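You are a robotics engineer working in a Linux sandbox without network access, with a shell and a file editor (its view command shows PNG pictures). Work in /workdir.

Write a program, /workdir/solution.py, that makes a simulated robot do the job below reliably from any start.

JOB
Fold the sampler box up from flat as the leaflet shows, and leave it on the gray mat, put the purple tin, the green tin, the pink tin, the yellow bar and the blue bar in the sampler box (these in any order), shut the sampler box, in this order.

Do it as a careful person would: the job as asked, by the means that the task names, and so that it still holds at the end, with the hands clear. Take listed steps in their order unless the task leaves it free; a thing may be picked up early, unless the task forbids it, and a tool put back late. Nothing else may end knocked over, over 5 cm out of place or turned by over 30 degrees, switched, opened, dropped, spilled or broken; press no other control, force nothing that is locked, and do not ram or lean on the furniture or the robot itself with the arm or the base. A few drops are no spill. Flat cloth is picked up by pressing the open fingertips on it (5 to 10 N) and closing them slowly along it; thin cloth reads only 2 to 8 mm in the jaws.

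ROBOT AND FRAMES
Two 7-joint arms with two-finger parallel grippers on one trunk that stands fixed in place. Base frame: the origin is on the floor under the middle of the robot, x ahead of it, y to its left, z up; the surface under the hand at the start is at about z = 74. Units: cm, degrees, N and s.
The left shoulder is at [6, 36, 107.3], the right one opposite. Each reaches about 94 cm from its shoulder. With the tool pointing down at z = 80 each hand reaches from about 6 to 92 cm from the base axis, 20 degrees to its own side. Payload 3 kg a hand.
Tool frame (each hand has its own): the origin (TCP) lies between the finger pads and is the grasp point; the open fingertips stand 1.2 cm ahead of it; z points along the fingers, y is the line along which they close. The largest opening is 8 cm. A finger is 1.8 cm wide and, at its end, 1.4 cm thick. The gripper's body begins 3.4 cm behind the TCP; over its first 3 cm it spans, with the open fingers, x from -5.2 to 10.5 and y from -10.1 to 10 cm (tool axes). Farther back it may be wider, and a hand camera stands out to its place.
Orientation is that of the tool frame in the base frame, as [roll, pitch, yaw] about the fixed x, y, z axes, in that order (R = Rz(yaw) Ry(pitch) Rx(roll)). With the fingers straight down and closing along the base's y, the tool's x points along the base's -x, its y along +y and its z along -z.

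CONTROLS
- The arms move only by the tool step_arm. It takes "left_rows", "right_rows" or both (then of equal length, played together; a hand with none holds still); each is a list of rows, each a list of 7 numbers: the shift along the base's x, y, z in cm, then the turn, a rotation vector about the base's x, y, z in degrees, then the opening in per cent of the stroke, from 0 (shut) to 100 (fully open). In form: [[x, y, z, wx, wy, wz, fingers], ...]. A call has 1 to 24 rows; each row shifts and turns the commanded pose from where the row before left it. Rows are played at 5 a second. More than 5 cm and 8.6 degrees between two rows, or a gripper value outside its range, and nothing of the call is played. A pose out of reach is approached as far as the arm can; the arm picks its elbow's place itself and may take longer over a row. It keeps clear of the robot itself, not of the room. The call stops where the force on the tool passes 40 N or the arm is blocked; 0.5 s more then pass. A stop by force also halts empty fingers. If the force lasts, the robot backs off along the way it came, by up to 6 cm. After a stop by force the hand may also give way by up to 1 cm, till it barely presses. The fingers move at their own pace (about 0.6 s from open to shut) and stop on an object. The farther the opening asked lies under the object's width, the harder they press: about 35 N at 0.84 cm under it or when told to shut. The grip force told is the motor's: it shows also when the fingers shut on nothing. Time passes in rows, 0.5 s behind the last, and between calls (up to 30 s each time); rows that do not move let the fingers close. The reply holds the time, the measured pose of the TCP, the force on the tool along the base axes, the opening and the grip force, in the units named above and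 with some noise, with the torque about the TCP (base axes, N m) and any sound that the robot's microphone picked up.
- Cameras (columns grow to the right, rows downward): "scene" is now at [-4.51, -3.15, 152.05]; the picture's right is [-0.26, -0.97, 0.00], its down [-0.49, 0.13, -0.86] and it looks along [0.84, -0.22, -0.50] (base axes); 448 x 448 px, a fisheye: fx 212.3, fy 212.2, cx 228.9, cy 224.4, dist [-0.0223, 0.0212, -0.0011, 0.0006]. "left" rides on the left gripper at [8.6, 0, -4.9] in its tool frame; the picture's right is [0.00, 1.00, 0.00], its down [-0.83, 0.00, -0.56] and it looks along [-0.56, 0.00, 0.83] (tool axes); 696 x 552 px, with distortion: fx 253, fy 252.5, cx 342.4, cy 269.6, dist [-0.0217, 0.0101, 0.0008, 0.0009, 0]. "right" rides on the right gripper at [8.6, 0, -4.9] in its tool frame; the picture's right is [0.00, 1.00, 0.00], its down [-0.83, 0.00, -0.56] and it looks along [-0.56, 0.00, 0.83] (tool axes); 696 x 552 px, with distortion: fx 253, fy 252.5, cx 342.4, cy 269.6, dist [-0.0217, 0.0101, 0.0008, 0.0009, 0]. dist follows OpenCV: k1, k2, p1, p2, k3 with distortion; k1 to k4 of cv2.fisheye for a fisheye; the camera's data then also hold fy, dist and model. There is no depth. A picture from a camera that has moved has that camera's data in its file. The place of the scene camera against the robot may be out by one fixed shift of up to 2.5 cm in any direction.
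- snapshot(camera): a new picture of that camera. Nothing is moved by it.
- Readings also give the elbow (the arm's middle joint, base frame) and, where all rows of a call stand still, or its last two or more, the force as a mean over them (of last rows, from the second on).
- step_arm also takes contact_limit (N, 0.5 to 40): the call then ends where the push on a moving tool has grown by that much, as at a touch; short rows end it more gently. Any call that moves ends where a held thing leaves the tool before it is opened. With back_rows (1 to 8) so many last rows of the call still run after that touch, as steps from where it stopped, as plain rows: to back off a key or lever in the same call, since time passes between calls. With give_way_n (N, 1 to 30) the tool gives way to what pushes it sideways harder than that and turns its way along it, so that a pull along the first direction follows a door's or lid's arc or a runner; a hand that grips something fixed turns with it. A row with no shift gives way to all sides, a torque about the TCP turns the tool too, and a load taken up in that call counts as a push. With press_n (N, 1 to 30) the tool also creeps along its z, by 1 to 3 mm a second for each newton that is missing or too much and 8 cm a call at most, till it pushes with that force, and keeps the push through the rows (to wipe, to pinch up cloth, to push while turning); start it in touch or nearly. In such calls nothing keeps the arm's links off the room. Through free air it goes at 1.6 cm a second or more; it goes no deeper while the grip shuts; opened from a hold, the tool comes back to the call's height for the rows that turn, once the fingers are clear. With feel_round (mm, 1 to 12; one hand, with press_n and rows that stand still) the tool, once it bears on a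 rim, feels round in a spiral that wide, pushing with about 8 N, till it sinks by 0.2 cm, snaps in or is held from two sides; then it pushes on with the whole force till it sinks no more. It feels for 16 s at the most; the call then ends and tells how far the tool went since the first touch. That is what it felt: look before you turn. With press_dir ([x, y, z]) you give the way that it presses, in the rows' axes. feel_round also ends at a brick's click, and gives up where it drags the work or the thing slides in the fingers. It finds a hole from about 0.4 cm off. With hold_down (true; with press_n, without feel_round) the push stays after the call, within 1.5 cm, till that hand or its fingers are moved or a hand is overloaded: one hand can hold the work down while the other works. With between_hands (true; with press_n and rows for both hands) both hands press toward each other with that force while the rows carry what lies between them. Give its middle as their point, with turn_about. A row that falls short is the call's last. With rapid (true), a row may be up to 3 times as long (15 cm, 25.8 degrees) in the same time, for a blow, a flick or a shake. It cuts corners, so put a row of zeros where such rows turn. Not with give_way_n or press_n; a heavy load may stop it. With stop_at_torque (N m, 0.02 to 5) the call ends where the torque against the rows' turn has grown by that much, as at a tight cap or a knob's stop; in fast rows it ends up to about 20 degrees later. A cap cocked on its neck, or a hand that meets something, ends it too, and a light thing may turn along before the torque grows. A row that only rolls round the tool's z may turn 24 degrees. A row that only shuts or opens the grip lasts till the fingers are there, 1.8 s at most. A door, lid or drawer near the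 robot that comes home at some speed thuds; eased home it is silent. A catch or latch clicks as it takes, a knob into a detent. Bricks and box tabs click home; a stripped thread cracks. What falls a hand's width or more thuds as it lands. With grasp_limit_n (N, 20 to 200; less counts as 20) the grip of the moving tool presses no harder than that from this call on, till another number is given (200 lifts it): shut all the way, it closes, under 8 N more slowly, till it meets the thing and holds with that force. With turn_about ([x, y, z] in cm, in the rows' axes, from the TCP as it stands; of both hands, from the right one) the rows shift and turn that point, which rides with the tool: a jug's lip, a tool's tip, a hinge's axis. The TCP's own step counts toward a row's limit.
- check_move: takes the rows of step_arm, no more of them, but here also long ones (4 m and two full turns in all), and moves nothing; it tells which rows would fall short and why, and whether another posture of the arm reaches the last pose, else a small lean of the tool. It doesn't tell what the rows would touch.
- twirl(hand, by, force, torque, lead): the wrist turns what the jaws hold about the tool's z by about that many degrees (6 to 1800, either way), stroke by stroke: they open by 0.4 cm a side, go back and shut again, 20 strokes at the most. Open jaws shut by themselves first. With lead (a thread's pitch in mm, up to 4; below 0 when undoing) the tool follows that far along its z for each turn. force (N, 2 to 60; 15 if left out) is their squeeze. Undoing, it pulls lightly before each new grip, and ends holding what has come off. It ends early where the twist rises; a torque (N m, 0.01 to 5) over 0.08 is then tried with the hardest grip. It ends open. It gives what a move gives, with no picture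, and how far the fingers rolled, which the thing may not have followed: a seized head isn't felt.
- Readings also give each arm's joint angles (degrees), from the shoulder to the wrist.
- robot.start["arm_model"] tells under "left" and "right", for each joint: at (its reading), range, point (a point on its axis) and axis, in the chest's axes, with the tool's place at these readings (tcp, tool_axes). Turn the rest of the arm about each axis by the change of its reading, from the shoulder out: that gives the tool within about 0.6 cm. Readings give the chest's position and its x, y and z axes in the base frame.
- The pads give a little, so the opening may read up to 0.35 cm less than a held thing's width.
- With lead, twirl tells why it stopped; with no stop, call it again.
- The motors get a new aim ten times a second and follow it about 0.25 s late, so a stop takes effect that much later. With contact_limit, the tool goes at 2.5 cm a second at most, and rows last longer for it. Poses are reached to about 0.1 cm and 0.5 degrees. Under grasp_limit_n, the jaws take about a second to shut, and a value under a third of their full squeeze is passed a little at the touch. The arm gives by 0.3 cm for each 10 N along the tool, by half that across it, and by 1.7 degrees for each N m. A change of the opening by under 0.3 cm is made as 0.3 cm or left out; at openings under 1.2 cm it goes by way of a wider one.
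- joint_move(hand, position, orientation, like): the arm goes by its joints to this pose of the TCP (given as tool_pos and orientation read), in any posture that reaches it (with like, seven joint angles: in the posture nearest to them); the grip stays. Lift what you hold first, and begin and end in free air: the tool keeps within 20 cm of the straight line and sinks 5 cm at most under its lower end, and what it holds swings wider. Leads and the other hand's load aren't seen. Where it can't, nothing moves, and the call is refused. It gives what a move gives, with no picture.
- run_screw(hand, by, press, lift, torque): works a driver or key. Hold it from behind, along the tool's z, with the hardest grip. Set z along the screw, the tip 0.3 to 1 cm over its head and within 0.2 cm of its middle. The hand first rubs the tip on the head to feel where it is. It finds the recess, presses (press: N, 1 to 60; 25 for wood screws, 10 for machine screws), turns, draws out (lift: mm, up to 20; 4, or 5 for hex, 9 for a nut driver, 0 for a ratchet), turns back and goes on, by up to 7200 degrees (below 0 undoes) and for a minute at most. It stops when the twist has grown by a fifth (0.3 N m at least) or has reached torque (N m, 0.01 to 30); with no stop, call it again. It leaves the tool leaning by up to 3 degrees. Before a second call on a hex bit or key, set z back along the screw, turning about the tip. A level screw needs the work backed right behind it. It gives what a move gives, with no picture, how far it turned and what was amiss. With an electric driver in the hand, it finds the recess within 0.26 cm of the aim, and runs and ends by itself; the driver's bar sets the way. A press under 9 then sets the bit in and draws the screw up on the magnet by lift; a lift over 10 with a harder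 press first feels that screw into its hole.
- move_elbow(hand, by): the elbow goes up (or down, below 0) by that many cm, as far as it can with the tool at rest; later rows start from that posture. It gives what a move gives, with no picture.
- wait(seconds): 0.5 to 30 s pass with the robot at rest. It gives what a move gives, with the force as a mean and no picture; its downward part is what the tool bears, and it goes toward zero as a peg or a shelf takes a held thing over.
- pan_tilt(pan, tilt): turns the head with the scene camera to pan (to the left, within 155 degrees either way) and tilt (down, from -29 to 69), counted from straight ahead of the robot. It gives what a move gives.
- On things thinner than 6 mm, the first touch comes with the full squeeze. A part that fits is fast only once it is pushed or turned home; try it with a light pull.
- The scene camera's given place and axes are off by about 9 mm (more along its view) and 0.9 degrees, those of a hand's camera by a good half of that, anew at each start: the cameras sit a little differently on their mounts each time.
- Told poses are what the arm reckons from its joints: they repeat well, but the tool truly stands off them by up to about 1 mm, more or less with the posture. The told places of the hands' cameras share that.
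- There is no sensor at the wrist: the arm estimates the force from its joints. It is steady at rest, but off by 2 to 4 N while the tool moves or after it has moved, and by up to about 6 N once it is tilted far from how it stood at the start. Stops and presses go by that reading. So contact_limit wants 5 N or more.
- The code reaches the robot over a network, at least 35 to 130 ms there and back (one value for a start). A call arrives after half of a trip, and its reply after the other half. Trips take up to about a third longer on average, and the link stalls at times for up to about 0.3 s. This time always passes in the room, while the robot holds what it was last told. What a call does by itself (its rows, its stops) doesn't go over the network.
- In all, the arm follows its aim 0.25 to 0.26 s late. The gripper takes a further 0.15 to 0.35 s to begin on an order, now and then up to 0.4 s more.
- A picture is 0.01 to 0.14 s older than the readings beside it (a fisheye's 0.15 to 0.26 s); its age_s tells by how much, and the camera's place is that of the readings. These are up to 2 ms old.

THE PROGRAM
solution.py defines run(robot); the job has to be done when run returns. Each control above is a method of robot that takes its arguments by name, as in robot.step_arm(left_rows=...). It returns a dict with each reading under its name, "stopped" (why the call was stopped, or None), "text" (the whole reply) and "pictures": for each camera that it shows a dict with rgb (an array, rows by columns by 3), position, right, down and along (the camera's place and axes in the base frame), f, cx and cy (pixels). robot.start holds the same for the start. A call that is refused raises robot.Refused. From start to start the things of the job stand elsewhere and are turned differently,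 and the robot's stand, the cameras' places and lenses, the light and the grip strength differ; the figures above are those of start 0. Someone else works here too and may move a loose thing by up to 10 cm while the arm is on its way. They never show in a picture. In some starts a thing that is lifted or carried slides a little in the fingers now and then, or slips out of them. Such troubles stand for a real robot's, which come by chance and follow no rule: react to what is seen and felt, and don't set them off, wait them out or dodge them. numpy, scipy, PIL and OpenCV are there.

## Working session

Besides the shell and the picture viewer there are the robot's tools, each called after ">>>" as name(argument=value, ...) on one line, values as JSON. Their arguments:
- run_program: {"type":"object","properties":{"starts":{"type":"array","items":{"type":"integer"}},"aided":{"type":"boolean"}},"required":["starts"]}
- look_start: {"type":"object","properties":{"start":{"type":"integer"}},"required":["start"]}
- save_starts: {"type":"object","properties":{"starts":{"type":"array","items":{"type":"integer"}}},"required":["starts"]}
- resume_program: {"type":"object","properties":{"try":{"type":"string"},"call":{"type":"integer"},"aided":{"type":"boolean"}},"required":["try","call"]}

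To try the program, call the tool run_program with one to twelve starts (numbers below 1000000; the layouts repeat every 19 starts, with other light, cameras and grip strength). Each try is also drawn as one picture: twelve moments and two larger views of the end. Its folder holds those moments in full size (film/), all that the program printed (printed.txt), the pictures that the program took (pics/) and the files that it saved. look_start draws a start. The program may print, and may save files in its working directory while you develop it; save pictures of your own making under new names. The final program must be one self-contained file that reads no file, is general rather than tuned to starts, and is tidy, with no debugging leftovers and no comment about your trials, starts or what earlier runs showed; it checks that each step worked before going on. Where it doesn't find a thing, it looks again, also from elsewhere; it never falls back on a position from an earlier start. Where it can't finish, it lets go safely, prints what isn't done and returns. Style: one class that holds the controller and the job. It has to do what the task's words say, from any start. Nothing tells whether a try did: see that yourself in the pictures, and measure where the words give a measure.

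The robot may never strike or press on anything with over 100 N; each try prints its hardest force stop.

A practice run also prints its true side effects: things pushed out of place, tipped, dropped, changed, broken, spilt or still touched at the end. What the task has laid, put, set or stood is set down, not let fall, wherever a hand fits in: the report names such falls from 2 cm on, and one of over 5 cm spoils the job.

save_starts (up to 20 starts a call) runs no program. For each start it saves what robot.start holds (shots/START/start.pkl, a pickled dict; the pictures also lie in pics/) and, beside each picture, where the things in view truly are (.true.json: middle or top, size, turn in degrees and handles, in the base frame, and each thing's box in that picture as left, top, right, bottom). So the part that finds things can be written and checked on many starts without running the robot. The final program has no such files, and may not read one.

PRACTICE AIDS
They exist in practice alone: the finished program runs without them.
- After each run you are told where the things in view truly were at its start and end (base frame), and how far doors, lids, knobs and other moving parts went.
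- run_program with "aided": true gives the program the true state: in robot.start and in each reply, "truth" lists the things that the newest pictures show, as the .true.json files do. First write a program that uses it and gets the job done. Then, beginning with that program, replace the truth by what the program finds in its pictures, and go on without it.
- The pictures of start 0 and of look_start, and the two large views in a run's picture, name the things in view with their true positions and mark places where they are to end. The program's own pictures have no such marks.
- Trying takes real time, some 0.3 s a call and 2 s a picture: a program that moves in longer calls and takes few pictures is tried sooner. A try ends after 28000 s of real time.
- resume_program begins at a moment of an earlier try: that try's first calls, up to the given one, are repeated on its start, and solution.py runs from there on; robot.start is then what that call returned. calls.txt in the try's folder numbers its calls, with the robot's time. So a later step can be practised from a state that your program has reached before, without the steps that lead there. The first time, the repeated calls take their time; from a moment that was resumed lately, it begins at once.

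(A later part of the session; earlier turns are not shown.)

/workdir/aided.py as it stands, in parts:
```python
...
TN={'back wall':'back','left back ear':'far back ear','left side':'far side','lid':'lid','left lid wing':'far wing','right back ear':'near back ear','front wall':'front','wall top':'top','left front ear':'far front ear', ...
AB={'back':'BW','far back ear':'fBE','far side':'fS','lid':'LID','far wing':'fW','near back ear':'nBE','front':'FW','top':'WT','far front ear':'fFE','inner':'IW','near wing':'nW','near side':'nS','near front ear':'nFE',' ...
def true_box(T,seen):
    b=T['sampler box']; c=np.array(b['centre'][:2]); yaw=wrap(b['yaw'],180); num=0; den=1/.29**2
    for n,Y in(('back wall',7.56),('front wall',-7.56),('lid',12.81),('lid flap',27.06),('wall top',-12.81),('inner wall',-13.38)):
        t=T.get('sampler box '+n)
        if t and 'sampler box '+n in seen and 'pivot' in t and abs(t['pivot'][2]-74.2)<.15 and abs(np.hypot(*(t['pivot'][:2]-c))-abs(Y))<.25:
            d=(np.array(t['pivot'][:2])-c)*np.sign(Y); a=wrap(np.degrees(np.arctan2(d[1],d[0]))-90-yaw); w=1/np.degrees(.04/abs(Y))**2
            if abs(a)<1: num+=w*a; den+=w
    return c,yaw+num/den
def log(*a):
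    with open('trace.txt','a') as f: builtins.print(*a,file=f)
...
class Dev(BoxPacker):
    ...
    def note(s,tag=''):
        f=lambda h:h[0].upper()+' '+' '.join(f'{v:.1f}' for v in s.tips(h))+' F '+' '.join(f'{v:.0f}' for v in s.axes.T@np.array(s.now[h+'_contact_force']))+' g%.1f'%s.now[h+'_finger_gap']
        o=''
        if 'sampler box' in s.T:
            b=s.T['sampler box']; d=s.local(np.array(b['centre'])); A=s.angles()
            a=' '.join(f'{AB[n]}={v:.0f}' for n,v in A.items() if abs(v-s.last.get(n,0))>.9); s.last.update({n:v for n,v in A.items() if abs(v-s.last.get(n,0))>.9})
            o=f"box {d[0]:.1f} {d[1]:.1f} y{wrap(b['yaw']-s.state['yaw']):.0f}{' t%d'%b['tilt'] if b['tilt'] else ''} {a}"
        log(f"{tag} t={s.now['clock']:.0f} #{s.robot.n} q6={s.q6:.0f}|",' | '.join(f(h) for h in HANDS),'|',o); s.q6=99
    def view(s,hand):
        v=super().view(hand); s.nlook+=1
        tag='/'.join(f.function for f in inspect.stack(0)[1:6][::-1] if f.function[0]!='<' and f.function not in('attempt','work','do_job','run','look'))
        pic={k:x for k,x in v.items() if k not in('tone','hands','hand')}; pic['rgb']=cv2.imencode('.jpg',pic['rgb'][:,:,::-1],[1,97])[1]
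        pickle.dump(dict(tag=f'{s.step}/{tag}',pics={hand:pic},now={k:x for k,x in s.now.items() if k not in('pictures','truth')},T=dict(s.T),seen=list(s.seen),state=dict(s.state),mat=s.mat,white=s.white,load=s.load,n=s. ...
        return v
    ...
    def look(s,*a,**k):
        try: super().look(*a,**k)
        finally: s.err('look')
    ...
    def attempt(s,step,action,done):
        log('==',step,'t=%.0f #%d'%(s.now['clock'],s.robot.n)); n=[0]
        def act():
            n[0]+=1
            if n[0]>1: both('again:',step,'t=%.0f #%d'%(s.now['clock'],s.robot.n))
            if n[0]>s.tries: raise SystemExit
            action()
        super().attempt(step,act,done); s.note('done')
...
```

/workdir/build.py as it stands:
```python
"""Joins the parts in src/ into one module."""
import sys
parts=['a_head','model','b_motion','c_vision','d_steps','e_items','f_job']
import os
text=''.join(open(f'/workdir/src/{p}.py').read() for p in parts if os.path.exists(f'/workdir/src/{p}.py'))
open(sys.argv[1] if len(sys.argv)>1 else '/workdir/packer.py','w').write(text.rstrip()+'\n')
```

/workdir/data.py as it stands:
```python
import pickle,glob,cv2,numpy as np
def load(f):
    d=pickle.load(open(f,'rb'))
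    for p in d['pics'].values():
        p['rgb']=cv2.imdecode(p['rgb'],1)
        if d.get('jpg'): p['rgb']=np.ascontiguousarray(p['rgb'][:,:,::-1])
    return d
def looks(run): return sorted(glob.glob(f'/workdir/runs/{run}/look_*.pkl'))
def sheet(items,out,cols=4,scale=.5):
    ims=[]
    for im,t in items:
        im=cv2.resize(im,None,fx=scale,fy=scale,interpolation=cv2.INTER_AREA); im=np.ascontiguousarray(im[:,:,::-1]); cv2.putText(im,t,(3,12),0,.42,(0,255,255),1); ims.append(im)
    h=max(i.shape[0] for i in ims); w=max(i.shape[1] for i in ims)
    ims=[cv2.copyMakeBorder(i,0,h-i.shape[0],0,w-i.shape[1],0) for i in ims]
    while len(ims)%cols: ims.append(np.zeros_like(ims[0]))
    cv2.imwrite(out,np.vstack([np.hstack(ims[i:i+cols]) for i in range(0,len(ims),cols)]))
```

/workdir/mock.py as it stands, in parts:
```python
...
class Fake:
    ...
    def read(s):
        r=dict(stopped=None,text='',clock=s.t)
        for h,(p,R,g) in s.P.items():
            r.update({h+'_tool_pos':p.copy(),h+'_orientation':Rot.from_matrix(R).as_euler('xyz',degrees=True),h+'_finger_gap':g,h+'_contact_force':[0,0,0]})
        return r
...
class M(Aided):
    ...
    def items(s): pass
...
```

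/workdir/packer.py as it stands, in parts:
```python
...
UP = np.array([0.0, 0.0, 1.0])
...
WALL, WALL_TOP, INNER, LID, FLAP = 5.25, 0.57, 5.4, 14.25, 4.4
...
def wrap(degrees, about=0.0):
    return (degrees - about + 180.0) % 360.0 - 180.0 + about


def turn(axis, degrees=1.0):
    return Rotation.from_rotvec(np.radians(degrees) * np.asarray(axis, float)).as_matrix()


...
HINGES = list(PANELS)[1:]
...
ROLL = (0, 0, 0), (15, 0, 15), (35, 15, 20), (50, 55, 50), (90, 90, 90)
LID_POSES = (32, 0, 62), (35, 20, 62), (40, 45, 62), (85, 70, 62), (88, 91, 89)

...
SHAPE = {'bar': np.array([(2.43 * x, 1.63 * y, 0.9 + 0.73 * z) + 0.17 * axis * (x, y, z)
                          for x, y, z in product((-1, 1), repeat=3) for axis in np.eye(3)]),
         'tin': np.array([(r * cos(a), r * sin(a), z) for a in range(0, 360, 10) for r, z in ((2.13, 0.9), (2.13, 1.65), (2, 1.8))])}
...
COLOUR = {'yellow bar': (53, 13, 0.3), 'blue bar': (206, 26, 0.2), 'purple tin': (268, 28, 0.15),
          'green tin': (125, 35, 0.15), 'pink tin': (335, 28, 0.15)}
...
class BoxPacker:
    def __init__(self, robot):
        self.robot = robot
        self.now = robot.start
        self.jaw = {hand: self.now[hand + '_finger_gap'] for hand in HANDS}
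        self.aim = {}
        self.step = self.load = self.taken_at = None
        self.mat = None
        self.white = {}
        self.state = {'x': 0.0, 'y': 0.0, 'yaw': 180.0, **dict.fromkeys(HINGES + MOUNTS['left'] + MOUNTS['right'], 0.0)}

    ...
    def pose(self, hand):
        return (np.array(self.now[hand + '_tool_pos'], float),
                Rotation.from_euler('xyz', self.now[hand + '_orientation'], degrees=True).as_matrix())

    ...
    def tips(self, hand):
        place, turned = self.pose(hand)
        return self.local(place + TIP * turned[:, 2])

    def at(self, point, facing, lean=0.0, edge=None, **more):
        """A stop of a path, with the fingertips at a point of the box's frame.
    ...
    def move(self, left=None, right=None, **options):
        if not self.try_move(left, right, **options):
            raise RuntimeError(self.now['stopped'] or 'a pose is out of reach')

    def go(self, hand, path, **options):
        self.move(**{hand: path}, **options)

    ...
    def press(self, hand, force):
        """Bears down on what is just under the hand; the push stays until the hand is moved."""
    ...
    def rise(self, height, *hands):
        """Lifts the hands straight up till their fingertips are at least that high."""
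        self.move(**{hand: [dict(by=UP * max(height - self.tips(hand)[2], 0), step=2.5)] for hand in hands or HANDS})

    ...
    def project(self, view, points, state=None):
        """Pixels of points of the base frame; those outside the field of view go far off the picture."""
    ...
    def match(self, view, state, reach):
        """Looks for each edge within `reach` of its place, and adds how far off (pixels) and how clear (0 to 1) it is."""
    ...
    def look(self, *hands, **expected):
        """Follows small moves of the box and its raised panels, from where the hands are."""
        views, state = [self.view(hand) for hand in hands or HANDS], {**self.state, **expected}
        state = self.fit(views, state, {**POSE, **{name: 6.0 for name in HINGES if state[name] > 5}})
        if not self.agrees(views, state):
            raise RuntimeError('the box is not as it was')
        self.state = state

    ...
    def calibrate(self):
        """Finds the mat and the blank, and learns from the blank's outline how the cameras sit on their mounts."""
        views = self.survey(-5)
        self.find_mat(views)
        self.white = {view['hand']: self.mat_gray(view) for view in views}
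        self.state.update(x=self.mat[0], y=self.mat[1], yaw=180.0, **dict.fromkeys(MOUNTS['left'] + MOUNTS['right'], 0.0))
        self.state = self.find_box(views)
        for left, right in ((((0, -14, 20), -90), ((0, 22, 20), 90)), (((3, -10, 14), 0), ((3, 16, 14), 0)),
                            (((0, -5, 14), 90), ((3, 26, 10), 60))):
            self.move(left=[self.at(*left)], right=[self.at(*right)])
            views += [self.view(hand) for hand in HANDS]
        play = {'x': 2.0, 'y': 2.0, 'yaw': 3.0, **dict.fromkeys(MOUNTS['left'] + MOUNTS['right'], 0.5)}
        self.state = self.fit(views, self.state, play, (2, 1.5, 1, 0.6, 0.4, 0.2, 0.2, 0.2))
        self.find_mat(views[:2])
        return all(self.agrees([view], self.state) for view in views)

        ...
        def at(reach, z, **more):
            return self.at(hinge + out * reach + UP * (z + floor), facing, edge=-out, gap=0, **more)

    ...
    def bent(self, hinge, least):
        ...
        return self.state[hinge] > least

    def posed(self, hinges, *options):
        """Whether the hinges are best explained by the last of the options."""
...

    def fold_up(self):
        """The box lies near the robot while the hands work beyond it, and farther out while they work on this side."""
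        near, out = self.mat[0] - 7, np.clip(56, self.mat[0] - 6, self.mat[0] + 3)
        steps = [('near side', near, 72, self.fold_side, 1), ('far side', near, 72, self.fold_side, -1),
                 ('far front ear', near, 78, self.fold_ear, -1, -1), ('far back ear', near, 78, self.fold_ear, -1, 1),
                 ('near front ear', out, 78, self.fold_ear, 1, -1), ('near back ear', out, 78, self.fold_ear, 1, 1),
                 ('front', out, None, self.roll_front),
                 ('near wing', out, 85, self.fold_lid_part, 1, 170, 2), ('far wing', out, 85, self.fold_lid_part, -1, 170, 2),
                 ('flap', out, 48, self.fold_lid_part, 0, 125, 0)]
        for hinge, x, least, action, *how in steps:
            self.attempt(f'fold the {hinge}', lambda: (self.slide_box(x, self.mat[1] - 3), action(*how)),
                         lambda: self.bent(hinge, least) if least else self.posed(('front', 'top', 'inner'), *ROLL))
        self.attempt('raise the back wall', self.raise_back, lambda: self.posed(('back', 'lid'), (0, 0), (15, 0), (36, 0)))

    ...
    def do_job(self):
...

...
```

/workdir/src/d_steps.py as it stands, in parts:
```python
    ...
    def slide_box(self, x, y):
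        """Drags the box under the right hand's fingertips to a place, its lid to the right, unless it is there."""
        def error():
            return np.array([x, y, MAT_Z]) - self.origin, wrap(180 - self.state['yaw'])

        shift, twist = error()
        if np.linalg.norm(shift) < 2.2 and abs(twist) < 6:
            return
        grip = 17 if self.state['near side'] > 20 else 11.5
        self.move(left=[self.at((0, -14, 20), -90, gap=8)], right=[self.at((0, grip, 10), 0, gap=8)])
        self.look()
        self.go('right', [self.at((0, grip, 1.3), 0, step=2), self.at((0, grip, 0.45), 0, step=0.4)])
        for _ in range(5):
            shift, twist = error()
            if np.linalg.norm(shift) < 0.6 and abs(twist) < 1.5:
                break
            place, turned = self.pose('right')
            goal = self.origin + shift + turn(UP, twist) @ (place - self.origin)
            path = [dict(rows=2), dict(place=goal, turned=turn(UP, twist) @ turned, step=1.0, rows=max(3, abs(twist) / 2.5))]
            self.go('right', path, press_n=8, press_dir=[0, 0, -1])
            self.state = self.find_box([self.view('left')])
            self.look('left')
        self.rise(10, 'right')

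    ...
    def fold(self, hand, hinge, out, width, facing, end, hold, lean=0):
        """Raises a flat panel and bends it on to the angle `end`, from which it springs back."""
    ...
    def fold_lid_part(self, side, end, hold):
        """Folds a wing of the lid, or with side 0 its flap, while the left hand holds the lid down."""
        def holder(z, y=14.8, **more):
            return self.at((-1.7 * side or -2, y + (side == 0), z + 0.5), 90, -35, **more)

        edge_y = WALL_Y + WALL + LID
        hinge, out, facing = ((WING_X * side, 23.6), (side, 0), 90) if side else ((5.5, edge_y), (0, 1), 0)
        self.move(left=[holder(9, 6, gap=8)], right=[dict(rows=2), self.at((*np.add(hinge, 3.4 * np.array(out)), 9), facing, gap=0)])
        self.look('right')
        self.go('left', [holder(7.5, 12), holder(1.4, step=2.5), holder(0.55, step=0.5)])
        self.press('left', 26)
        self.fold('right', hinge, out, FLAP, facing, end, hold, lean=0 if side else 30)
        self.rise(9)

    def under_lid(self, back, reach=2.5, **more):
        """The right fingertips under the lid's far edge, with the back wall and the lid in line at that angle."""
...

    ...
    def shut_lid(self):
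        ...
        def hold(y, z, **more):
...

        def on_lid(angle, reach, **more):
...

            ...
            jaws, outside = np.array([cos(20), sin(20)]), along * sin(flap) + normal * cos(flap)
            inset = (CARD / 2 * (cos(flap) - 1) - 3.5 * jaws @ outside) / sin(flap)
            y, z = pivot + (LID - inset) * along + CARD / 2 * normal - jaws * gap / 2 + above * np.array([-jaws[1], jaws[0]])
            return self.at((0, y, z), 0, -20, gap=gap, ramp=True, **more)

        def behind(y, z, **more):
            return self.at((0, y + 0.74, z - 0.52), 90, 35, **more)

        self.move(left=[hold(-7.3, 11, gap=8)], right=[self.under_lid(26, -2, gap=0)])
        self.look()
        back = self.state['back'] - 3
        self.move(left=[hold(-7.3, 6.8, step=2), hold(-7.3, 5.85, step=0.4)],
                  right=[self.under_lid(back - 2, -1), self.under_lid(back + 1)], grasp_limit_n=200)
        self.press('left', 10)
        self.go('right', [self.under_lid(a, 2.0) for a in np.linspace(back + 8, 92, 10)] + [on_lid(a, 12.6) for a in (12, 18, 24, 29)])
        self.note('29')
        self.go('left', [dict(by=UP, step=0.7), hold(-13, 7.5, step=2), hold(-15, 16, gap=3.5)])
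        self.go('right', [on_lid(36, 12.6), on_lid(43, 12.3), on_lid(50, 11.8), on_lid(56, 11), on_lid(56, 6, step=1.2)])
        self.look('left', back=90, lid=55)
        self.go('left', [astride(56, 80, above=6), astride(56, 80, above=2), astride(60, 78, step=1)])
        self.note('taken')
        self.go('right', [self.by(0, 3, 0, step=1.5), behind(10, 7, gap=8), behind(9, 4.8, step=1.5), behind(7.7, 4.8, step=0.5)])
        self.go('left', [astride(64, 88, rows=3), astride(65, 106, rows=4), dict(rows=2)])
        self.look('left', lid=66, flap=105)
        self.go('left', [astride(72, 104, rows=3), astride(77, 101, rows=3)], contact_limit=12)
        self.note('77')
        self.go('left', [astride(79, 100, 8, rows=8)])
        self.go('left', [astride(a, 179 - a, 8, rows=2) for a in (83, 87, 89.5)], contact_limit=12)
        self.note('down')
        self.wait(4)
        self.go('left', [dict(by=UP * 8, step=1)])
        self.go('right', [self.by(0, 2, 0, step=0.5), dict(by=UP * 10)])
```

>>> run_program(starts=[19], aided=true)

```text
start 19: the program ran to its end; ended at 601 s after 385 calls; force stops 1, the hardest at 51 N; side effects: none; picture: runs/054_start19/film.png
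truly, at the start (base frame, cm): sampler box middle [57.6, -7.1, 74.2], turned -158.0 degrees; gray mat top [62.1, -11.0, 74.0], turned -90.0 degrees; purple tin middle [60.6, 37.3, 75.9], turned 34.0 degrees; sampler box inside top [57.7, -7.2, 74.3], turned -158.0 degrees; green tin middle [65.7, 29.9, 75.9], turned 34.0 degrees; pink tin middle [70.7, 22.4, 75.9], turned 34.0 degrees; yellow bar middle [56.6, 29.8, 75.9], turned 34.0 degrees; blue bar middle [62.2, 21.5, 75.9], turned 34.0 degrees; sampler box right side middle [46.7, -11.4, 74.2], turned to 0.0 degrees (shut 90.0, open 0.0); sampler box right back ear middle [50.5, -20.8, 74.2], turned to 0.0 degrees (shut 90.0, open 0.0); sampler box back wall middle [61.4, -16.6, 74.2], turned to -0.0 degrees (shut 90.0, open 0.0); sampler box right front ear middle [42.9, -1.9, 74.2], turned to -0.0 degrees (shut 90.0, open 0.0); sampler box front wall middle [53.9, 2.4, 74.2], turned to -0.0 degrees (shut 90.0, open 0.0); sampler box wall top middle [52.8, 5.1, 74.2], turned to -0.0 degrees (shut 90.0, open 0.0); sampler box left side middle [68.6, -2.7, 74.2], turned to 0.0 degrees (shut 90.0, open 0.0); sampler box inner wall middle [51.7, 7.8, 74.2], turned to -0.0 degrees (shut 90.0, open 0.0)
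truly, at the end (base frame, cm): sampler box middle [55.1, -12.5, 74.2], turned -176.0 degrees; gray mat top [62.1, -11.0, 74.0], turned -90.0 degrees; purple tin middle [55.3, -11.2, 75.2], turned 41.0 degrees; sampler box inside top [55.1, -12.7, 74.3], turned -176.0 degrees; green tin middle [52.2, -16.9, 75.2], turned -55.0 degrees; pink tin middle [58.9, -16.5, 75.2], turned -55.0 degrees; yellow bar middle [49.9, -11.0, 75.2], turned 94.0 degrees; blue bar middle [60.0, -10.5, 75.2], turned 95.0 degrees; sampler box wall top middle [54.5, -5.3, 79.4], turned to 88.0 degrees (shut 90.0, open 0.0); sampler box front wall middle [54.5, -5.0, 76.8], turned to 89.5 degrees (shut 90.0, open 0.0); sampler box left side middle [64.1, -11.8, 76.8], turned to 91.1 degrees (shut 90.0, open 0.0); sampler box right side middle [46.0, -13.2, 76.8], turned to 91.2 degrees (shut 90.0, open 0.0); sampler box lid flap middle [55.8, -22.6, 93.4], turned to 61.6 degrees (shut 90.0, open 0.0); sampler box lid middle [55.9, -24.0, 85.2], turned to 39.1 degrees (shut 90.0, open 0.0); sampler box left lid wing middle [64.3, -21.4, 85.6], turned to 95.0 degrees (shut 90.0, open 0.0); sampler box right lid wing middle [47.2, -22.7, 85.6], turned to 93.9 degrees (shut 90.0, open 0.0)
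truly, parts that move: sampler box right side turns from 90 (shut) to 0 (open) degrees: 0 at the start, -0.1 to 138.4 on the way, 91.2 at the end; sampler box right back ear turns from 90 (shut) to 0 (open) degrees: 0 at the start, -5.1 to 172 on the way, 89.4 at the end; sampler box back wall turns from 90 (shut) to 0 (open) degrees: -0 at the start, -0.3 to 90.6 on the way, 71.7 at the end; sampler box right front ear turns from 90 (shut) to 0 (open) degrees: -0 at the start, -5.2 to 172 on the way, 89.6 at the end; sampler box front wall turns from 90 (shut) to 0 (open) degrees: -0 at the start, -0 to 90.6 on the way, 89.5 at the end; sampler box wall top turns from 90 (shut) to 0 (open) degrees: -0 at the start, -0.1 to 98.2 on the way, 88 at the end; sampler box left side turns from 90 (shut) to 0 (open) degrees: 0 at the start, 0 to 140.3 on the way, 91.1 at the end; sampler box inner wall turns from 90 (shut) to 0 (open) degrees: -0 at the start, -0 to 107.2 on the way, 91.2 at the end
fold the near side: a pose is out of reach
again: fold the near side t=24 #18
shut the lid: stopped in row 6 (left hand): the force on the tool changed by as much as was asked; the commanded pose now lies on the row's line, as far along as the tool got
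again: shut the lid t=579 #370
shut the lid: stopped in row 3 (right hand): the force on the tool passed its limit at 51 N (the readings are from after the stop); the commanded pose is now the measured one
again: shut the lid t=601 #385
aborted
```

```bash
cd /workdir && cut -c1-190 runs/054_start19/trace.txt | grep -v "^floor\|^one\|^end\|^pinch" | head -150
```

```text
  calibrate True mat [ 62. -11.] L8 204:0.82 244:0.82 234:0.85 248:0.81 144:0.83 208:0.84 105:0.87 212:0.83 at 57.7 -7.1 201.7 err 0.11 0.01 0.0 
== fold the near side t=13 #12
  !! hand clearance 0.0
  NOTE left hand out of reach, approached as far as the arm can: row 7 (row 7: the arm would meet the other arm; short by 0.3 cm and 4.0 degrees)
>> fold the near side: a pose is out of reach
  review nS=0 L10 205:0.85 197:0.84 at 57.7 -7.1 201.8 err 0.15 -0.01 0.1 
>> again: fold the near side t=24 #18
  look L12 329:0.84 at 57.7 -7.1 201.7 err 0.10 0.03 -0.2 
  look L14 140:0.79 at 54.4 -12.5 192.6 err 0.12 -0.09 0.2 
  look L16 137:0.80 at 53.6 -13.5 188.4 err 0.10 -0.08 0.1 
  look L18 130:0.81 at 53.6 -13.6 186.9 err 0.05 -0.05 0.3 
  look L20 128:0.80 at 53.6 -13.7 185.6 err 0.11 -0.03 0.2 
  look L22 135:0.81 at 53.8 -13.7 184.8 err 0.07 -0.04 0.1 
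  look L24 199:0.79 at 53.7 -13.6 184.7 err 0.15 0.08 -0.3 
  look L25 26:0.80 at 53.8 -13.6 184.7 err 0.13 0.08 -0.1 
two t=63 #51 q6=15| L 12.1 -5.5 4.5 F 5 1 4 g0.0 | R -0.2 11.4 0.3 F -0 3 22 g8.0 | box -0.4 0.0 y-1 nS=67
  review nS=79 L27 103:0.86 179:0.84 at 54.2 -13.7 184.0 err 0.14 0.02 0.0 
done t=76 #58 q6=15| L 0.5 -12.1 14.0 F -0 1 0 g0.0 | R 0.1 21.9 14.0 F -1 -0 0 g8.0 | box 0.1 0.0 y-0 nS=80 nBE=-1 nFE=-1
== fold the far side t=76 #58
  look L29 175:0.89 at 54.3 -13.6 184.2 err 0.16 0.07 0.3 
  look L30 42:0.90 at 54.3 -13.6 184.1 err 0.10 0.14 -0.0 
two t=98 #71 q6=35| L -0.0 -11.3 0.2 F 4 -4 25 g8.0 | R -12.1 5.5 4.5 F -5 0 1 g0.0 | box 0.3 0.2 y-1 fS=69
  review fS=81 L32 152:0.89 114:0.89 at 54.2 -13.8 183.5 err 0.16 -0.06 0.1 
done t=114 #78 q6=34| L 0.0 -12.2 14.0 F -0 1 -0 g8.0 | R -0.4 21.9 14.0 F -1 -0 1 g0.0 | box 0.2 -0.1 y-0 fS=81 fBE=-1 fFE=-1
== fold the far front ear t=114 #78
  look L34 162:0.89 at 54.1 -13.8 183.4 err 0.13 -0.14 0.1 
  look L35 85:0.94 at 54.4 -13.9 183.4 err 0.05 -0.10 -0.0 fS 90:77
  review fFE=94 L37 134:0.89 138:0.86 at 54.4 -13.8 183.6 err 0.11 -0.03 0.0 
done t=138 #91 q6=26| L 0.0 -11.9 14.0 F 0 -0 2 g5.0 | R 0.1 22.0 14.0 F -1 -0 0 g3.0 | box 0.1 -0.0 y-1 fS=81 fFE=96
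== fold the far back ear t=138 #91
  look L39 160:0.91 at 54.5 -13.7 183.7 err 0.16 0.09 0.2 
  look L40 64:0.96 at 54.8 -13.7 183.9 err 0.06 0.08 0.3 fFE 89:96
  review fBE=105 L42 111:0.83 152:0.85 at 54.8 -13.8 183.6 err 0.06 -0.01 0.2 fS 81:89 fBE 94:105 fFE 89:96
done t=159 #104 q6=28| L -0.0 -12.1 14.1 F -1 -0 2 g3.0 | R -0.2 21.9 13.9 F -1 1 -0 g5.0 | box 0.1 -0.0 y0 fS=81 fBE=94
== fold the near front ear t=159 #104
  look L44 139:0.92 at 54.8 -13.8 183.7 err 0.12 -0.02 0.1 
  look L45 65:0.97 at 54.8 -13.8 183.9 err 0.15 -0.07 0.2 
  review nFE=93 L47 148:0.89 131:0.88 at 54.7 -13.8 183.5 err 0.12 -0.02 0.1 
done t=181 #117 q6=9| L 0.1 -12.0 14.0 F -0 2 -0 g5.0 | R -0.2 22.0 14.0 F -0 1 1 g3.0 | box 0.1 -0.0 y-1 nS=80 nFE=94
== fold the near back ear t=181 #117
  look L49 161:0.90 at 54.8 -13.7 183.4 err 0.17 0.15 0.2 
  look L50 62:0.95 at 54.8 -13.5 183.4 err 0.19 0.19 -0.2 
  review nBE=99 L52 130:0.93 141:0.85 at 54.7 -13.7 183.7 err 0.15 0.01 0.1 
done t=204 #130 q6=8| L -0.1 -12.2 14.1 F -1 0 0 g3.0 | R 0.0 21.9 14.0 F -0 1 0 g5.0 | box 0.1 0.0 y0 nS=80 nBE=94
== fold the front t=204 #130
  look L54 187:0.94 at 54.7 -13.6 183.8 err 0.14 0.07 0.2 
  look L55 51:0.93 at 54.7 -13.7 183.8 err 0.13 0.01 -0.0 
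two t=230 #145 q6=16| L 5.8 -14.3 8.3 F 0 -2 2 g0.0 | R -0.2 6.8 0.7 F -1 1 9 g0.0 | box -0.1 0.2 y0 FW=36 WT=25 IW=18
  look L56 55:0.86 at 55.0 -14.0 183.8 err 0.15 -0.09 -0.0 WT 25:17
up t=234 #147 q6=16| L 5.8 -6.3 8.0 F 2 -1 4 g0.6 | R 0.0 6.5 0.7 F -1 1 9 g0.0 | box 0.1 -0.1 y0 FW=85 WT=33 IW=17
on t=236 #148 q6=15| L 5.9 -5.3 7.2 F 2 -2 10 g0.5 | R 0.0 6.4 0.7 F -1 1 9 g0.0 | box 0.1 -0.1 y0 nFE=90 FW=90 WT=40 IW=18
creased t=240 #150 q6=14| L 5.9 -5.2 6.0 F 2 -1 11 g0.5 | R 0.2 16.0 4.6 F -1 -0 0 g8.0 | box 0.1 -0.1 y0 nS=90 nBE=94 FW=89 WT=98 IW=14
astride t=247 #154 q6=14| L 5.9 -7.4 6.3 F -0 -0 3 g7.6 | R -0.0 16.0 0.5 F 4 1 13 g8.0 | box 0.1 -0.1 y0 nS=86 nFE=88 FW=80 WT=78 fBE=94
in t=251 #155 q6=18| L 5.9 -6.5 1.1 F 1 -0 3 g2.8 | R -0.1 16.0 0.5 F 3 -1 14 g8.0 | box 0.1 -0.1 y0 nS=89 nFE=90 FW=89 WT=93 IW=63
  STOP t=255 #157 stopped in row 7 (left hand): the held thing left the tool; the commanded pose is now the measured one
  at stop t=255 #157 q6=21| L 5.9 -7.1 1.1 F 1 0 0 g1.2 | R 0.0 16.0 3.0 F -1 0 -0 g8.0 | box 0.2 0.1 y0 nS=88 FW=90 WT=71 IW=107
pads t=255 #158 q6=21| L 5.8 -7.0 1.1 F 1 -0 4 g1.2 | R 0.0 16.0 3.0 F -1 0 -0 g8.0 | box 0.2 0.2 y0 
shut t=258 #159 q6=21| L 5.7 -7.0 1.0 F -0 1 4 g0.8 | R 0.0 16.0 3.0 F -1 0 -0 g8.0 | box 0.1 0.3 y0 WT=73
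  SOUND t=264 heard: click, click
down t=264 #165 q6=21| L 5.7 -6.9 0.9 F 7 -8 27 g0.8 | R 0.1 16.0 3.0 F -1 0 -0 g8.0 | box 0.1 0.4 y0 WT=84 IW=97
seat t=268 #168 q6=21| L 5.8 -7.1 0.9 F 6 -5 27 g2.5 | R 0.0 16.0 3.0 F -1 0 -0 g8.0 | box 0.2 0.1 y0 nFE=91 WT=89 IW=90
  review FW=88 WT=79 IW=97 L58 91:0.99 186:0.90 at 54.9 -14.1 184.2 err 0.05 -0.03 0.2 WT 89:79
done t=272 #172 q6=29| L -0.2 -12.2 14.1 F -1 0 1 g2.5 | R 0.0 21.9 14.1 F 0 1 0 g8.0 | box 0.1 -0.0 y-0 nFE=90
== fold the near wing t=272 #172
  look L59 99:0.91 at 54.8 -14.1 184.1 err 0.01 0.03 0.2 WT 89:79
  look L60 48:0.91 at 55.1 -14.2 183.7 err 0.10 0.03 -0.0 WT 89:79
two t=298 #185 q6=13| L -2.0 14.8 0.7 F -2 -2 22 g8.0 | R 11.4 23.6 3.7 F 5 -0 3 g0.0 | box -0.1 0.0 y0 nW=69 fBE=93
  !! hand clearance 0.6
  review nW=95 L62 156:0.93 149:0.90 at 55.2 -14.1 184.3 err 0.17 -0.02 0.0 WT 89:79
done t=311 #192 q6=19| L -0.0 -11.9 14.1 F -0 0 1 g8.0 | R 0.3 22.0 13.9 F 1 1 1 g0.0 | box 0.2 -0.0 y-0 nW=94
== fold the far wing t=311 #192
  look L63 71:0.92 at 55.2 -14.2 184.4 err 0.18 -0.05 0.1 WT 89:77
  look L64 54:0.94 at 55.2 -14.3 184.5 err 0.10 -0.05 0.2 WT 89:77
two t=337 #205 q6=29| L 1.7 14.9 0.7 F 4 -5 24 g8.0 | R -11.4 23.6 3.8 F -4 1 1 g0.0 | box -0.0 0.0 y-0 fW=70
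  review fW=98 L66 159:0.96 144:0.93 at 55.3 -14.2 184.0 err 0.18 -0.06 0.0 WT 89:77
done t=350 #212 q6=29| L 0.2 -11.8 14.1 F -2 0 0 g8.0 | R -0.1 22.1 14.0 F -0 1 -1 g0.0 | box 0.2 -0.1 y0 fW=95
== fold the flap t=350 #212
  look L67 96:0.95 at 55.2 -14.2 184.1 err 0.06 -0.12 0.1 WT 89:77
  look L68 66:0.97 at 55.4 -14.3 183.7 err 0.18 -0.15 -0.1 WT 89:77
two t=376 #225 q6=19| L -2.0 15.8 0.7 F 4 -7 24 g8.0 | R 5.4 29.7 3.8 F 0 6 2 g0.0 | box 0.1 -0.2 y0 FL=71
  review FL=61 L70 127:0.98 143:0.95 at 55.4 -14.1 183.8 err 0.10 0.08 0.1 WT 89:77
done t=387 #231 q6=25| L 0.1 -11.9 14.2 F -0 1 -1 g8.0 | R 0.1 22.1 14.1 F -1 0 -1 g0.0 | box 0.1 0.1 y0 FL=61
== raise the back wall t=387 #231
  look L72 180:0.96 at 55.3 -14.0 183.8 err 0.04 0.17 0.2 WT 89:79
  MOVED sampler box [0.1 0.3 2.1] tilt 16 t=396
  MOVED sampler box [ 0.  -0.3 -1.9] tilt 1 t=399
back t=406 #242 q6=26| L -0.1 -7.2 1.4 F 3 -1 13 g0.8 | R 0.0 5.9 17.2 F 1 2 3 g2.0 | box -0.0 0.2 y0 t1 LID=10
  review BW=31 LID=-1 L74 59:1.00 33:1.00 at 55.5 -14.3 183.9 err 0.08 -0.05 0.0 BW -0:31 WT 88:79
done t=414 #247 q6=38| L 0.1 -15.3 16.9 F -1 -1 -2 g4.0 | R 0.2 32.7 18.0 F -1 0 -0 g2.0 | box 0.1 -0.1 y0 LID=-0
== pack the yellow bar t=414 #247
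  spot L75 yellow bar x1 misfit 0.03 at [ -4.2 -44.1   0.6] err [ 0.09  0.23 -0.35] tilt 0
  spot L77 yellow bar x2 misfit 0.03 at [ -4.2 -43.9   0.9] err [ 0.07 -0.01 -0.01] tilt 0
  look L78 83:0.96 at 55.5 -13.9 184.0 err 0.09 0.35 0.1 WT 88:80
  spot L79 yellow bar x1 misfit 0.04 at [ 5.2 -1.3  7.5] err [ 0.11 -0.   -0.02] tilt 1
  look L80 48:0.95 at 55.5 -14.0 183.9 err 0.07 0.17 0.0 WT 88:80
  spot L81 yellow bar x1 misfit 0.01 at [ 5.2 -1.8  0.3] err [ 0.08 -0.03 -0.  ] tilt 0
done t=440 #266 q6=22| L -0.1 6.0 11.0 F -2 0 0 g4.3 | R 0.2 33.0 18.0 F -1 1 0 g2.0 | box 0.1 0.2 y0 BW=31
== pack the blue bar t=440 #266
  spot L82 blue bar x1 misfit 0.15 at [ -9.3 -35.    0.6] err [ 0.12  0.06 -0.37] tilt 0
  spot L84 blue bar x2 misfit 0.02 at [ -9.2 -35.    1.1] err [0.04 0.02 0.16] tilt 0
  look L85 50:0.96 at 55.4 -14.0 183.8 err -0.00 0.17 -0.0 
  spot L86 blue bar x1 misfit 0.05 at [-5.3 -1.8  7.5] err [ 0.11  0.05 -0.09] tilt 0
  look L87 48:0.94 at 55.5 -14.1 184.0 err 0.05 0.13 0.0 
  spot L88 blue bar x1 misfit 0.02 at [-5.1 -1.7  0.2] err [ 0.18  0.   -0.03] tilt 0
done t=467 #285 q6=29| L 0.1 6.0 11.0 F -0 1 -1 g4.3 | R 0.2 32.9 18.1 F -2 -0 1 g2.0 | box 0.1 0.1 y0 
== pack the purple tin t=467 #285
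  spot L89 purple tin x1 misfit 0.04 at [ -8.9 -51.2   0.6] err [ 0.17  0.37 -0.36] tilt 0
  MOVED purple tin [-1.9 -5.   0. ] tilt 0 t=473
  spot L91 purple tin x2 None None
  spot L91 purple tin x1 misfit 0.03 at [ -6.7 -45.8   0.6] err [ 0.24 -0.17 -0.34] tilt 0
  spot L93 purple tin x2 misfit 0.03 at [ -6.6 -46.1   0.9] err [ 0.13  0.05 -0.08] tilt 0
  look L94 64:0.91 at 55.4 -14.1 183.9 err -0.01 0.10 0.0 
  spot L95 purple tin x1 misfit 0.08 at [0.3 1.5 7.8] err [-0.29 -0.02  0.2 ] tilt 0
  look L96 47:0.91 at 55.5 -14.1 183.9 err 0.07 0.15 0.0 
  spot L97 purple tin x1 misfit 0.03 at [-0.3 -1.2  0.3] err [ 0.18  0.04 -0.01] tilt 0
done t=497 #308 q6=26| L 0.1 6.0 11.0 F -1 1 2 g4.9 | R 0.2 33.0 18.0 F -2 1 -0 g2.0 | box 0.1 0.1 y0 
== pack the green tin t=497 #308
  spot L98 green tin x1 misfit 0.03 at [-13.4 -43.3   0.6] err [ 0.19  0.16 -0.36] tilt 0
  spot L100 green tin x2 misfit 0.04 at [-13.3 -43.2   0.9] err [ 0.08  0.04 -0.05] tilt 0
  look L101 27:0.93 at 55.5 -14.0 184.0 err 0.06 0.16 0.1 WT 88:81
  spot L102 green tin x1 misfit 0.06 at [3.1 3.4 7.7] err [0.15 0.26 0.09] tilt 0
  look L103 46:0.90 at 55.5 -14.1 183.9 err 0.08 0.12 -0.0 WT 88:81
  spot L104 green tin x1 misfit 0.03 at [3.3 4.2 0.2] err [ 0.07 -0.07 -0.02] tilt 0
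done t=520 #327 q6=33| L 0.1 6.0 11.1 F 1 -1 0 g4.9 | R 0.2 32.9 18.0 F -1 0 1 g2.0 | box 0.1 0.1 y0 
== pack the pink tin t=520 #327
  spot L105 pink tin x1 misfit 0.02 at [-18.  -35.4   0.6] err [ 0.34  0.08 -0.36] tilt 0
  spot L107 pink tin x2 misfit 0.04 at [-17.7 -35.4   1.1] err [0.05 0.05 0.1 ] tilt 0
  look L108 31:0.92 at 55.5 -14.0 183.8 err 0.05 0.15 -0.1 WT 88:81
  spot L109 pink tin x1 misfit 0.10 at [-3.4  3.4  7.8] err [0.18 0.5  0.28] tilt 1
  look L110 43:0.92 at 55.5 -14.1 183.8 err 0.07 0.09 -0.1 WT 88:81
  spot L111 pink tin x1 misfit 0.01 at [-3.5  4.2  0.2] err [ 0.13 -0.06 -0.01] tilt 0
done t=545 #346 q6=40| L -0.0 5.9 11.0 F -1 -1 -1 g4.9 | R 0.1 32.9 18.0 F 0 -0 1 g2.0 | box 0.1 0.1 y0 
  look L112 46:0.90 at 55.4 -14.0 183.9 err 0.05 0.16 -0.0 WT 88:81
  spot L113 purple tin x1 misfit 0.03 at [-0.3 -1.2  0.3] err [ 0.14  0.05 -0.  ] tilt 0
  spot L113 green tin x1 misfit 0.03 at [3.3 4.2 0.2] err [ 0.05 -0.05 -0.02] tilt 0
  spot L113 pink tin x1 misfit 0.01 at [-3.5  4.2  0.2] err [ 0.11 -0.03 -0.01] tilt 0
  spot L113 blue bar x1 misfit 0.02 at [-5.  -1.7  0.2] err [ 0.14 -0.01 -0.02] tilt 0
  spot L113 yellow bar x1 misfit 0.02 at [ 5.2 -1.9  0.3] err [ 0.08 -0.02  0.01] tilt 0
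== shut the lid t=546 #349
  look L115 163:0.93 at 55.4 -14.2 183.9 err 0.03 0.04 -0.0 WT 88:80
29 t=558 #357 q6=23| L -0.1 -11.5 4.0 F 1 -1 9 g8.0 | R -0.0 1.8 16.5 F 2 3 3 g0.0 | box 0.0 0.0 y0 LID=28
  look L116 117:0.98 at 55.3 -13.9 183.6 err -0.02 0.00 -0.3 FW 90:98 WT 88:80
taken t=565 #361 q6=24| L 0.0 -5.0 11.2 F -0 -2 2 g3.6 | R -0.1 3.0 9.0 F 1 0 2 g0.0 | box -0.0 -0.1 y0 BW=87 FL=74 LID=63
  look L117 101:0.83 at 55.2 -13.2 183.7 err -0.06 0.74 -0.1 BW 89:80 FW 90:104 WT 88:78 LID 66:75
  STOP t=572 #365 stopped in row 6 (left hand): the force on the tool changed by as much as was asked; the commanded pose now lies on the row's line, as far along as th
  at stop t=572 #365 q6=22| L -0.0 -4.5 8.5 F -0 -1 1 g3.5 | R 0.1 9.1 4.3 F 1 1 1 g8.0 | box 0.1 0.6 y0 BW=89 FL=89 LID=73
>> shut the lid: stopped in row 6 (left hand): the force on the tool changed by as much as was asked; the commanded pose now lies on the row's line, as far along as the tool got
  review BW=35 LID=52 FL=62 L119 66:0.97 64:0.96 at 55.3 -13.8 183.4 err 0.11 0.01 -0.5 BW 80:35 FW 90:104 WT 88:78 LID 38:52
>> again: shut the lid t=579 #370
  look L121 160:0.96 at 55.2 -13.8 184.2 err 0.04 0.04 0.2 BW 80:46 FW 90:99 WT 88:78
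```

```bash
cd /workdir && cat > vis.py <<'E'
"""Offline harness for the vision part (per-view pickles of Dev runs)."""
import sys,time; sys.path.insert(0,'/workdir')
from data import *
import packer
from packer import *
from aided import TN,AB,true_box
class Fake:
    def __init__(s,d): s.d=d; s.start=d['now']
    def snapshot(s,camera): return dict(pictures={camera:s.d['pics'][camera]})
def get(run,*ns):
    """controller in the state of the first look, its views, and the first record"""
    D=[load(f'/workdir/runs/{run}/look_{n:03d}.pkl') for n in ns]; s=BoxPacker(Fake(D[0])); V=[]
    for d in D: s.robot.d=d; s.now=d['now']; V+=[s.view(h) for h in d['pics']]
    d=D[0]; s.state,s.mat,s.white,s.load=dict(d['state']),d['mat'],d['white'],d['load']
    return s,V,D[-1]
def truth(d):
    c,yaw=true_box(d['T'],d['seen'])
    return dict(x=c[0],y=c[1],yaw=yaw,**{TN[n[12:]]:t['now'] for n,t in d['T'].items() if n[12:] in TN})
def draw(s,v,state,reach=.3,z=1):
    e=s.match(v,state,reach); im=cv2.resize(v['rgb'],None,fx=z,fy=z,interpolation=cv2.INTER_CUBIC)
    for p,m,c in zip(e['pixel'],e['before_mat'],e['clear']):
        cv2.circle(im,tuple(np.int32((p+.5)*z*8-4)),10,((0,255,0) if m else (0,200,255)) if c>.5 else (255,0,0),-1,cv2.LINE_AA,3)
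    return im
def crop(s,v,name,c,yaw=0):
    hsv = cv2.cvtColor(cv2.GaussianBlur(v['rgb'] / s.white[v['hand']], (0, 0), 1.0), cv2.COLOR_RGB2HSV)
    hue, spread, least = COLOUR[name]
    mask = np.uint8((np.abs(wrap(hsv[..., 0] - hue)) < spread) & (hsv[..., 1] > least+2/(hsv[...,2]+1)))
    P=s.project(v,SHAPE[name[-3:]]@turn(UP,yaw+90).T+c-np.array([0,0,.9])); c=P.mean(0); r=np.abs(P-c).max()*1.5; z=130/r
    M=np.array([[z,0,130-z*c[0]],[0,z,130-z*c[1]]]); im=cv2.warpAffine(v['rgb'],M,(260,260),flags=cv2.INTER_CUBIC); m=cv2.warpAffine(mask,M,(260,260),flags=cv2.INTER_NEAREST)
    cv2.drawContours(im,cv2.findContours(m,cv2.RETR_LIST,1)[0],-1,(255,0,0),1)
    for p in (P-c)*z+130: cv2.circle(im,tuple(np.int32(p)),1,(0,255,0),-1)
    return im
if __name__=='__main__':
    run=sys.argv[1]; ims=[]
    for n in map(int,sys.argv[2:]):
        s,V,d=get(run,n); ims.append((draw(s,V[0],s.state) if s.mat is not None else V[0]['rgb'],f"{n} {d['tag']}"))
    sheet(ims,'/workdir/pics/t.png',min(len(ims),3 if len(ims)>4 else 2),.7)
E
python3 - <<'E'
from vis import *
ims=[]
for n,name in((95,'purple tin'),(102,'green tin'),(109,'pink tin'),(82,'blue bar')):
    s,V,d=get('054_start19',n); t=d['T'][name]; ims.append((crop(s,V[0],name,np.array(t['centre']),t['yaw']),str(n)))
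sheet(ims,'pics/t.png',4,1)
E
```

```text
(no output)
```

View /workdir/pics/t.png

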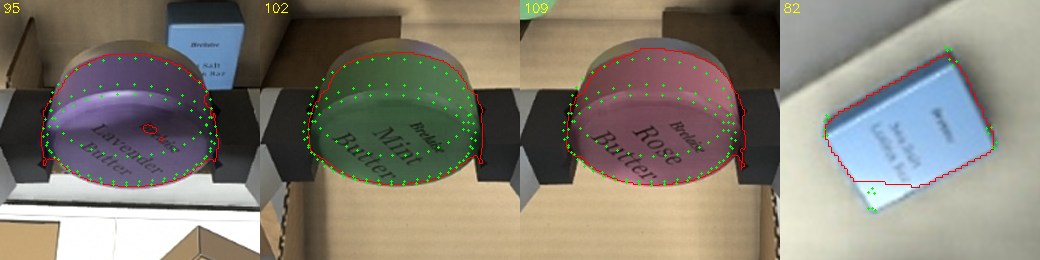

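```bash
cd /workdir && cat > ed.py <<'E'
def sub(p,a,b):
    p='/workdir/src/'+p+'.py'; t=open(p).read(); assert t.count(a)==1,(p,t.count(a),a); open(p,'w').write(t.replace(a,b))
def between(p,a,b,new):
    p='/workdir/src/'+p+'.py'; t=open(p).read(); i=t.index(a); j=t.index(b,i) if b else len(t); open(p,'w').write(t[:i]+new+t[j:])
A,M,B,V,D,I,J='a_head','model','b_motion','c_vision','d_steps','e_items','f_job'
E
python3 - <<'E'
from ed import *
sub(V,"""        for left, right in ((((0, -14, 20), -90), ((0, 22, 20), 90)), (((3, -10, 14), 0), ((3, 16, 14), 0)),
                            (((0, -5, 14), 90), ((3, 26, 10), 60))):""","""        for left, right in ((((0, -7, 14), 90), ((3, 26, 10), 60)), (((3, -12, 14), 0), ((3, 17, 14), 0)),
                            (((0, -14, 20), -90), ((0, 22, 20), 90))):""")
sub(V,"{name: 6.0 for name in HINGES if state[name] > 5}","{name: 6.0 for name in HINGES if state[name] > 5 and name not in self.locked}")
sub(B,"        self.white = {}\n","        self.white, self.locked = {}, ()\n")
sub(J,"""            self.attempt(f'fold the {hinge}', lambda: (self.slide_box(x, self.mat[1] - 3), action(*how)),
                         lambda: self.bent(hinge, least) if least else self.posed(('front', 'top', 'inner'), *ROLL))
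""","""            self.attempt(f'fold the {hinge}', lambda: (self.slide_box(x, self.mat[1] - 3), action(*how)),
                         lambda: self.bent(hinge, least) if least else self.latched())
""")
sub(J,"""    def fold_up(self):""","""    def latched(self):
        \"\"\"A front wall that has clicked home locks itself, the sides and their front ears upright.\"\"\"
        if self.posed(('front', 'top', 'inner'), *ROLL):
            self.locked = 'front', 'top', 'inner', 'near side', 'far side', 'near front ear', 'far front ear'
            self.state.update(dict.fromkeys(self.locked, 90.0))
        return self.locked

    def fold_up(self):""")
sub(M,"LID_POSES = (32, 0, 62), (35, 20, 62), (40, 45, 62), (85, 70, 62), (88, 91, 89)","LID_POSES = *product((32, 55, 78), (0, 20, 40), (62,)), (85, 65, 62), (88, 91, 89)")
sub(D,"""        self.fold('right', hinge, out, FLAP, facing, end, hold, lean=0 if side else 30)
        self.rise(9)
""","""        self.fold('right', hinge, out, FLAP, facing, end, hold, lean=0 if side else 30)
        self.move(left=[holder(7.5, 12, step=2.5), holder(11, 0)], right=[dict(by=UP * 3)])
""")
sub(D,"""            if np.linalg.norm(shift) < 0.6 and abs(twist) < 1.5:
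                break
            place, turned = self.pose('right')
            goal = self.origin + shift + turn(UP, twist) @ (place - self.origin)
            path = [dict(rows=2), dict(place=goal, turned=turn(UP, twist) @ turned, step=1.0, rows=max(3, abs(twist) / 2.5))]
""","""            if np.linalg.norm(shift) < 0.8 and abs(twist) < 2.5:
                break
            (place, turned), more = self.pose('right'), 1.25 * twist + np.clip(twist, -3, 3)
            goal = self.origin + shift + turn(UP, twist) @ (place - self.origin)
            path = [dict(rows=2), dict(place=goal, turned=turn(UP, more) @ turned, step=1.0, rows=max(3, abs(more) / 2.5))]
""")
sub(D,"""        self.look('left', lid=66, flap=105)
""","")
between(D,"        self.move(left=[hold(-7.3, 11, gap=8)]","        self.go('right', [on_lid(36","""        slope = self.state['back'] + 0.73 * self.state['lid']
        if slope < 85:
            self.move(left=[hold(-7.3, 11, gap=8)], right=[self.under_lid(slope - 6, -2, gap=0)])
            self.look()
            slope = self.state['back'] + 0.73 * self.state['lid'] - 3
            self.move(left=[hold(-7.3, 6.8, step=2), hold(-7.3, 5.85, step=0.4)],
                      right=[self.under_lid(slope - 2, -1), self.under_lid(slope + 1, step=1.5)], grasp_limit_n=200)
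            self.press('left', 10)
            self.go('right', [self.under_lid(a, 2.0) for a in np.arange(92, slope + 3, -6.5)[::-1]]
                    + [on_lid(a, 12.6) for a in (12, 18, 24, 29)])
            self.note('29')
            self.go('left', [dict(by=UP, step=0.7), hold(-13, 7.5, step=2), hold(-15, 16, gap=3.5)])
        else:
            self.move(left=[hold(-15, 16, gap=3.5)], right=[on_lid(-35, 12.6, gap=0)], grasp_limit_n=200)
            self.look()
            self.go('right', [on_lid(a, 12.6) for a in range(-27, 30, 7)])
""")
E
python3 build.py; cat > solution.py <<'E'
import sys
sys.path.insert(0,'/workdir')
from aided import *
class X(Dev):
    def play(s,rows,o):
        super().play(rows,o)
        if s.load and s.load in s.seen:
            p,R=s.pose('left'); t=s.T[s.load]; d=R.T@(np.array(t['centre'])-p); a=np.append(d,t['tilt']/10)
            if getattr(s,'was',(0,))[0]!=s.load or abs(a-s.was[1]).max()>.2:
                log('  in hand',s.load,d.round(1),'tilt',t['tilt'],'gap',s.now['left_finger_gap'],'tipz %.1f t=%.1f'%(s.tips('left')[2],s.now['clock'])); s.was=s.load,a
    def fold_up(s): s.go('right',[s.at((0,33,18),90)])
    def shut_lid(s): raise SystemExit
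def run(robot):
    s=X(robot); s.tries=3
    try: s.do_job()
    except SystemExit: pass
E
```

```text
(no output)
```

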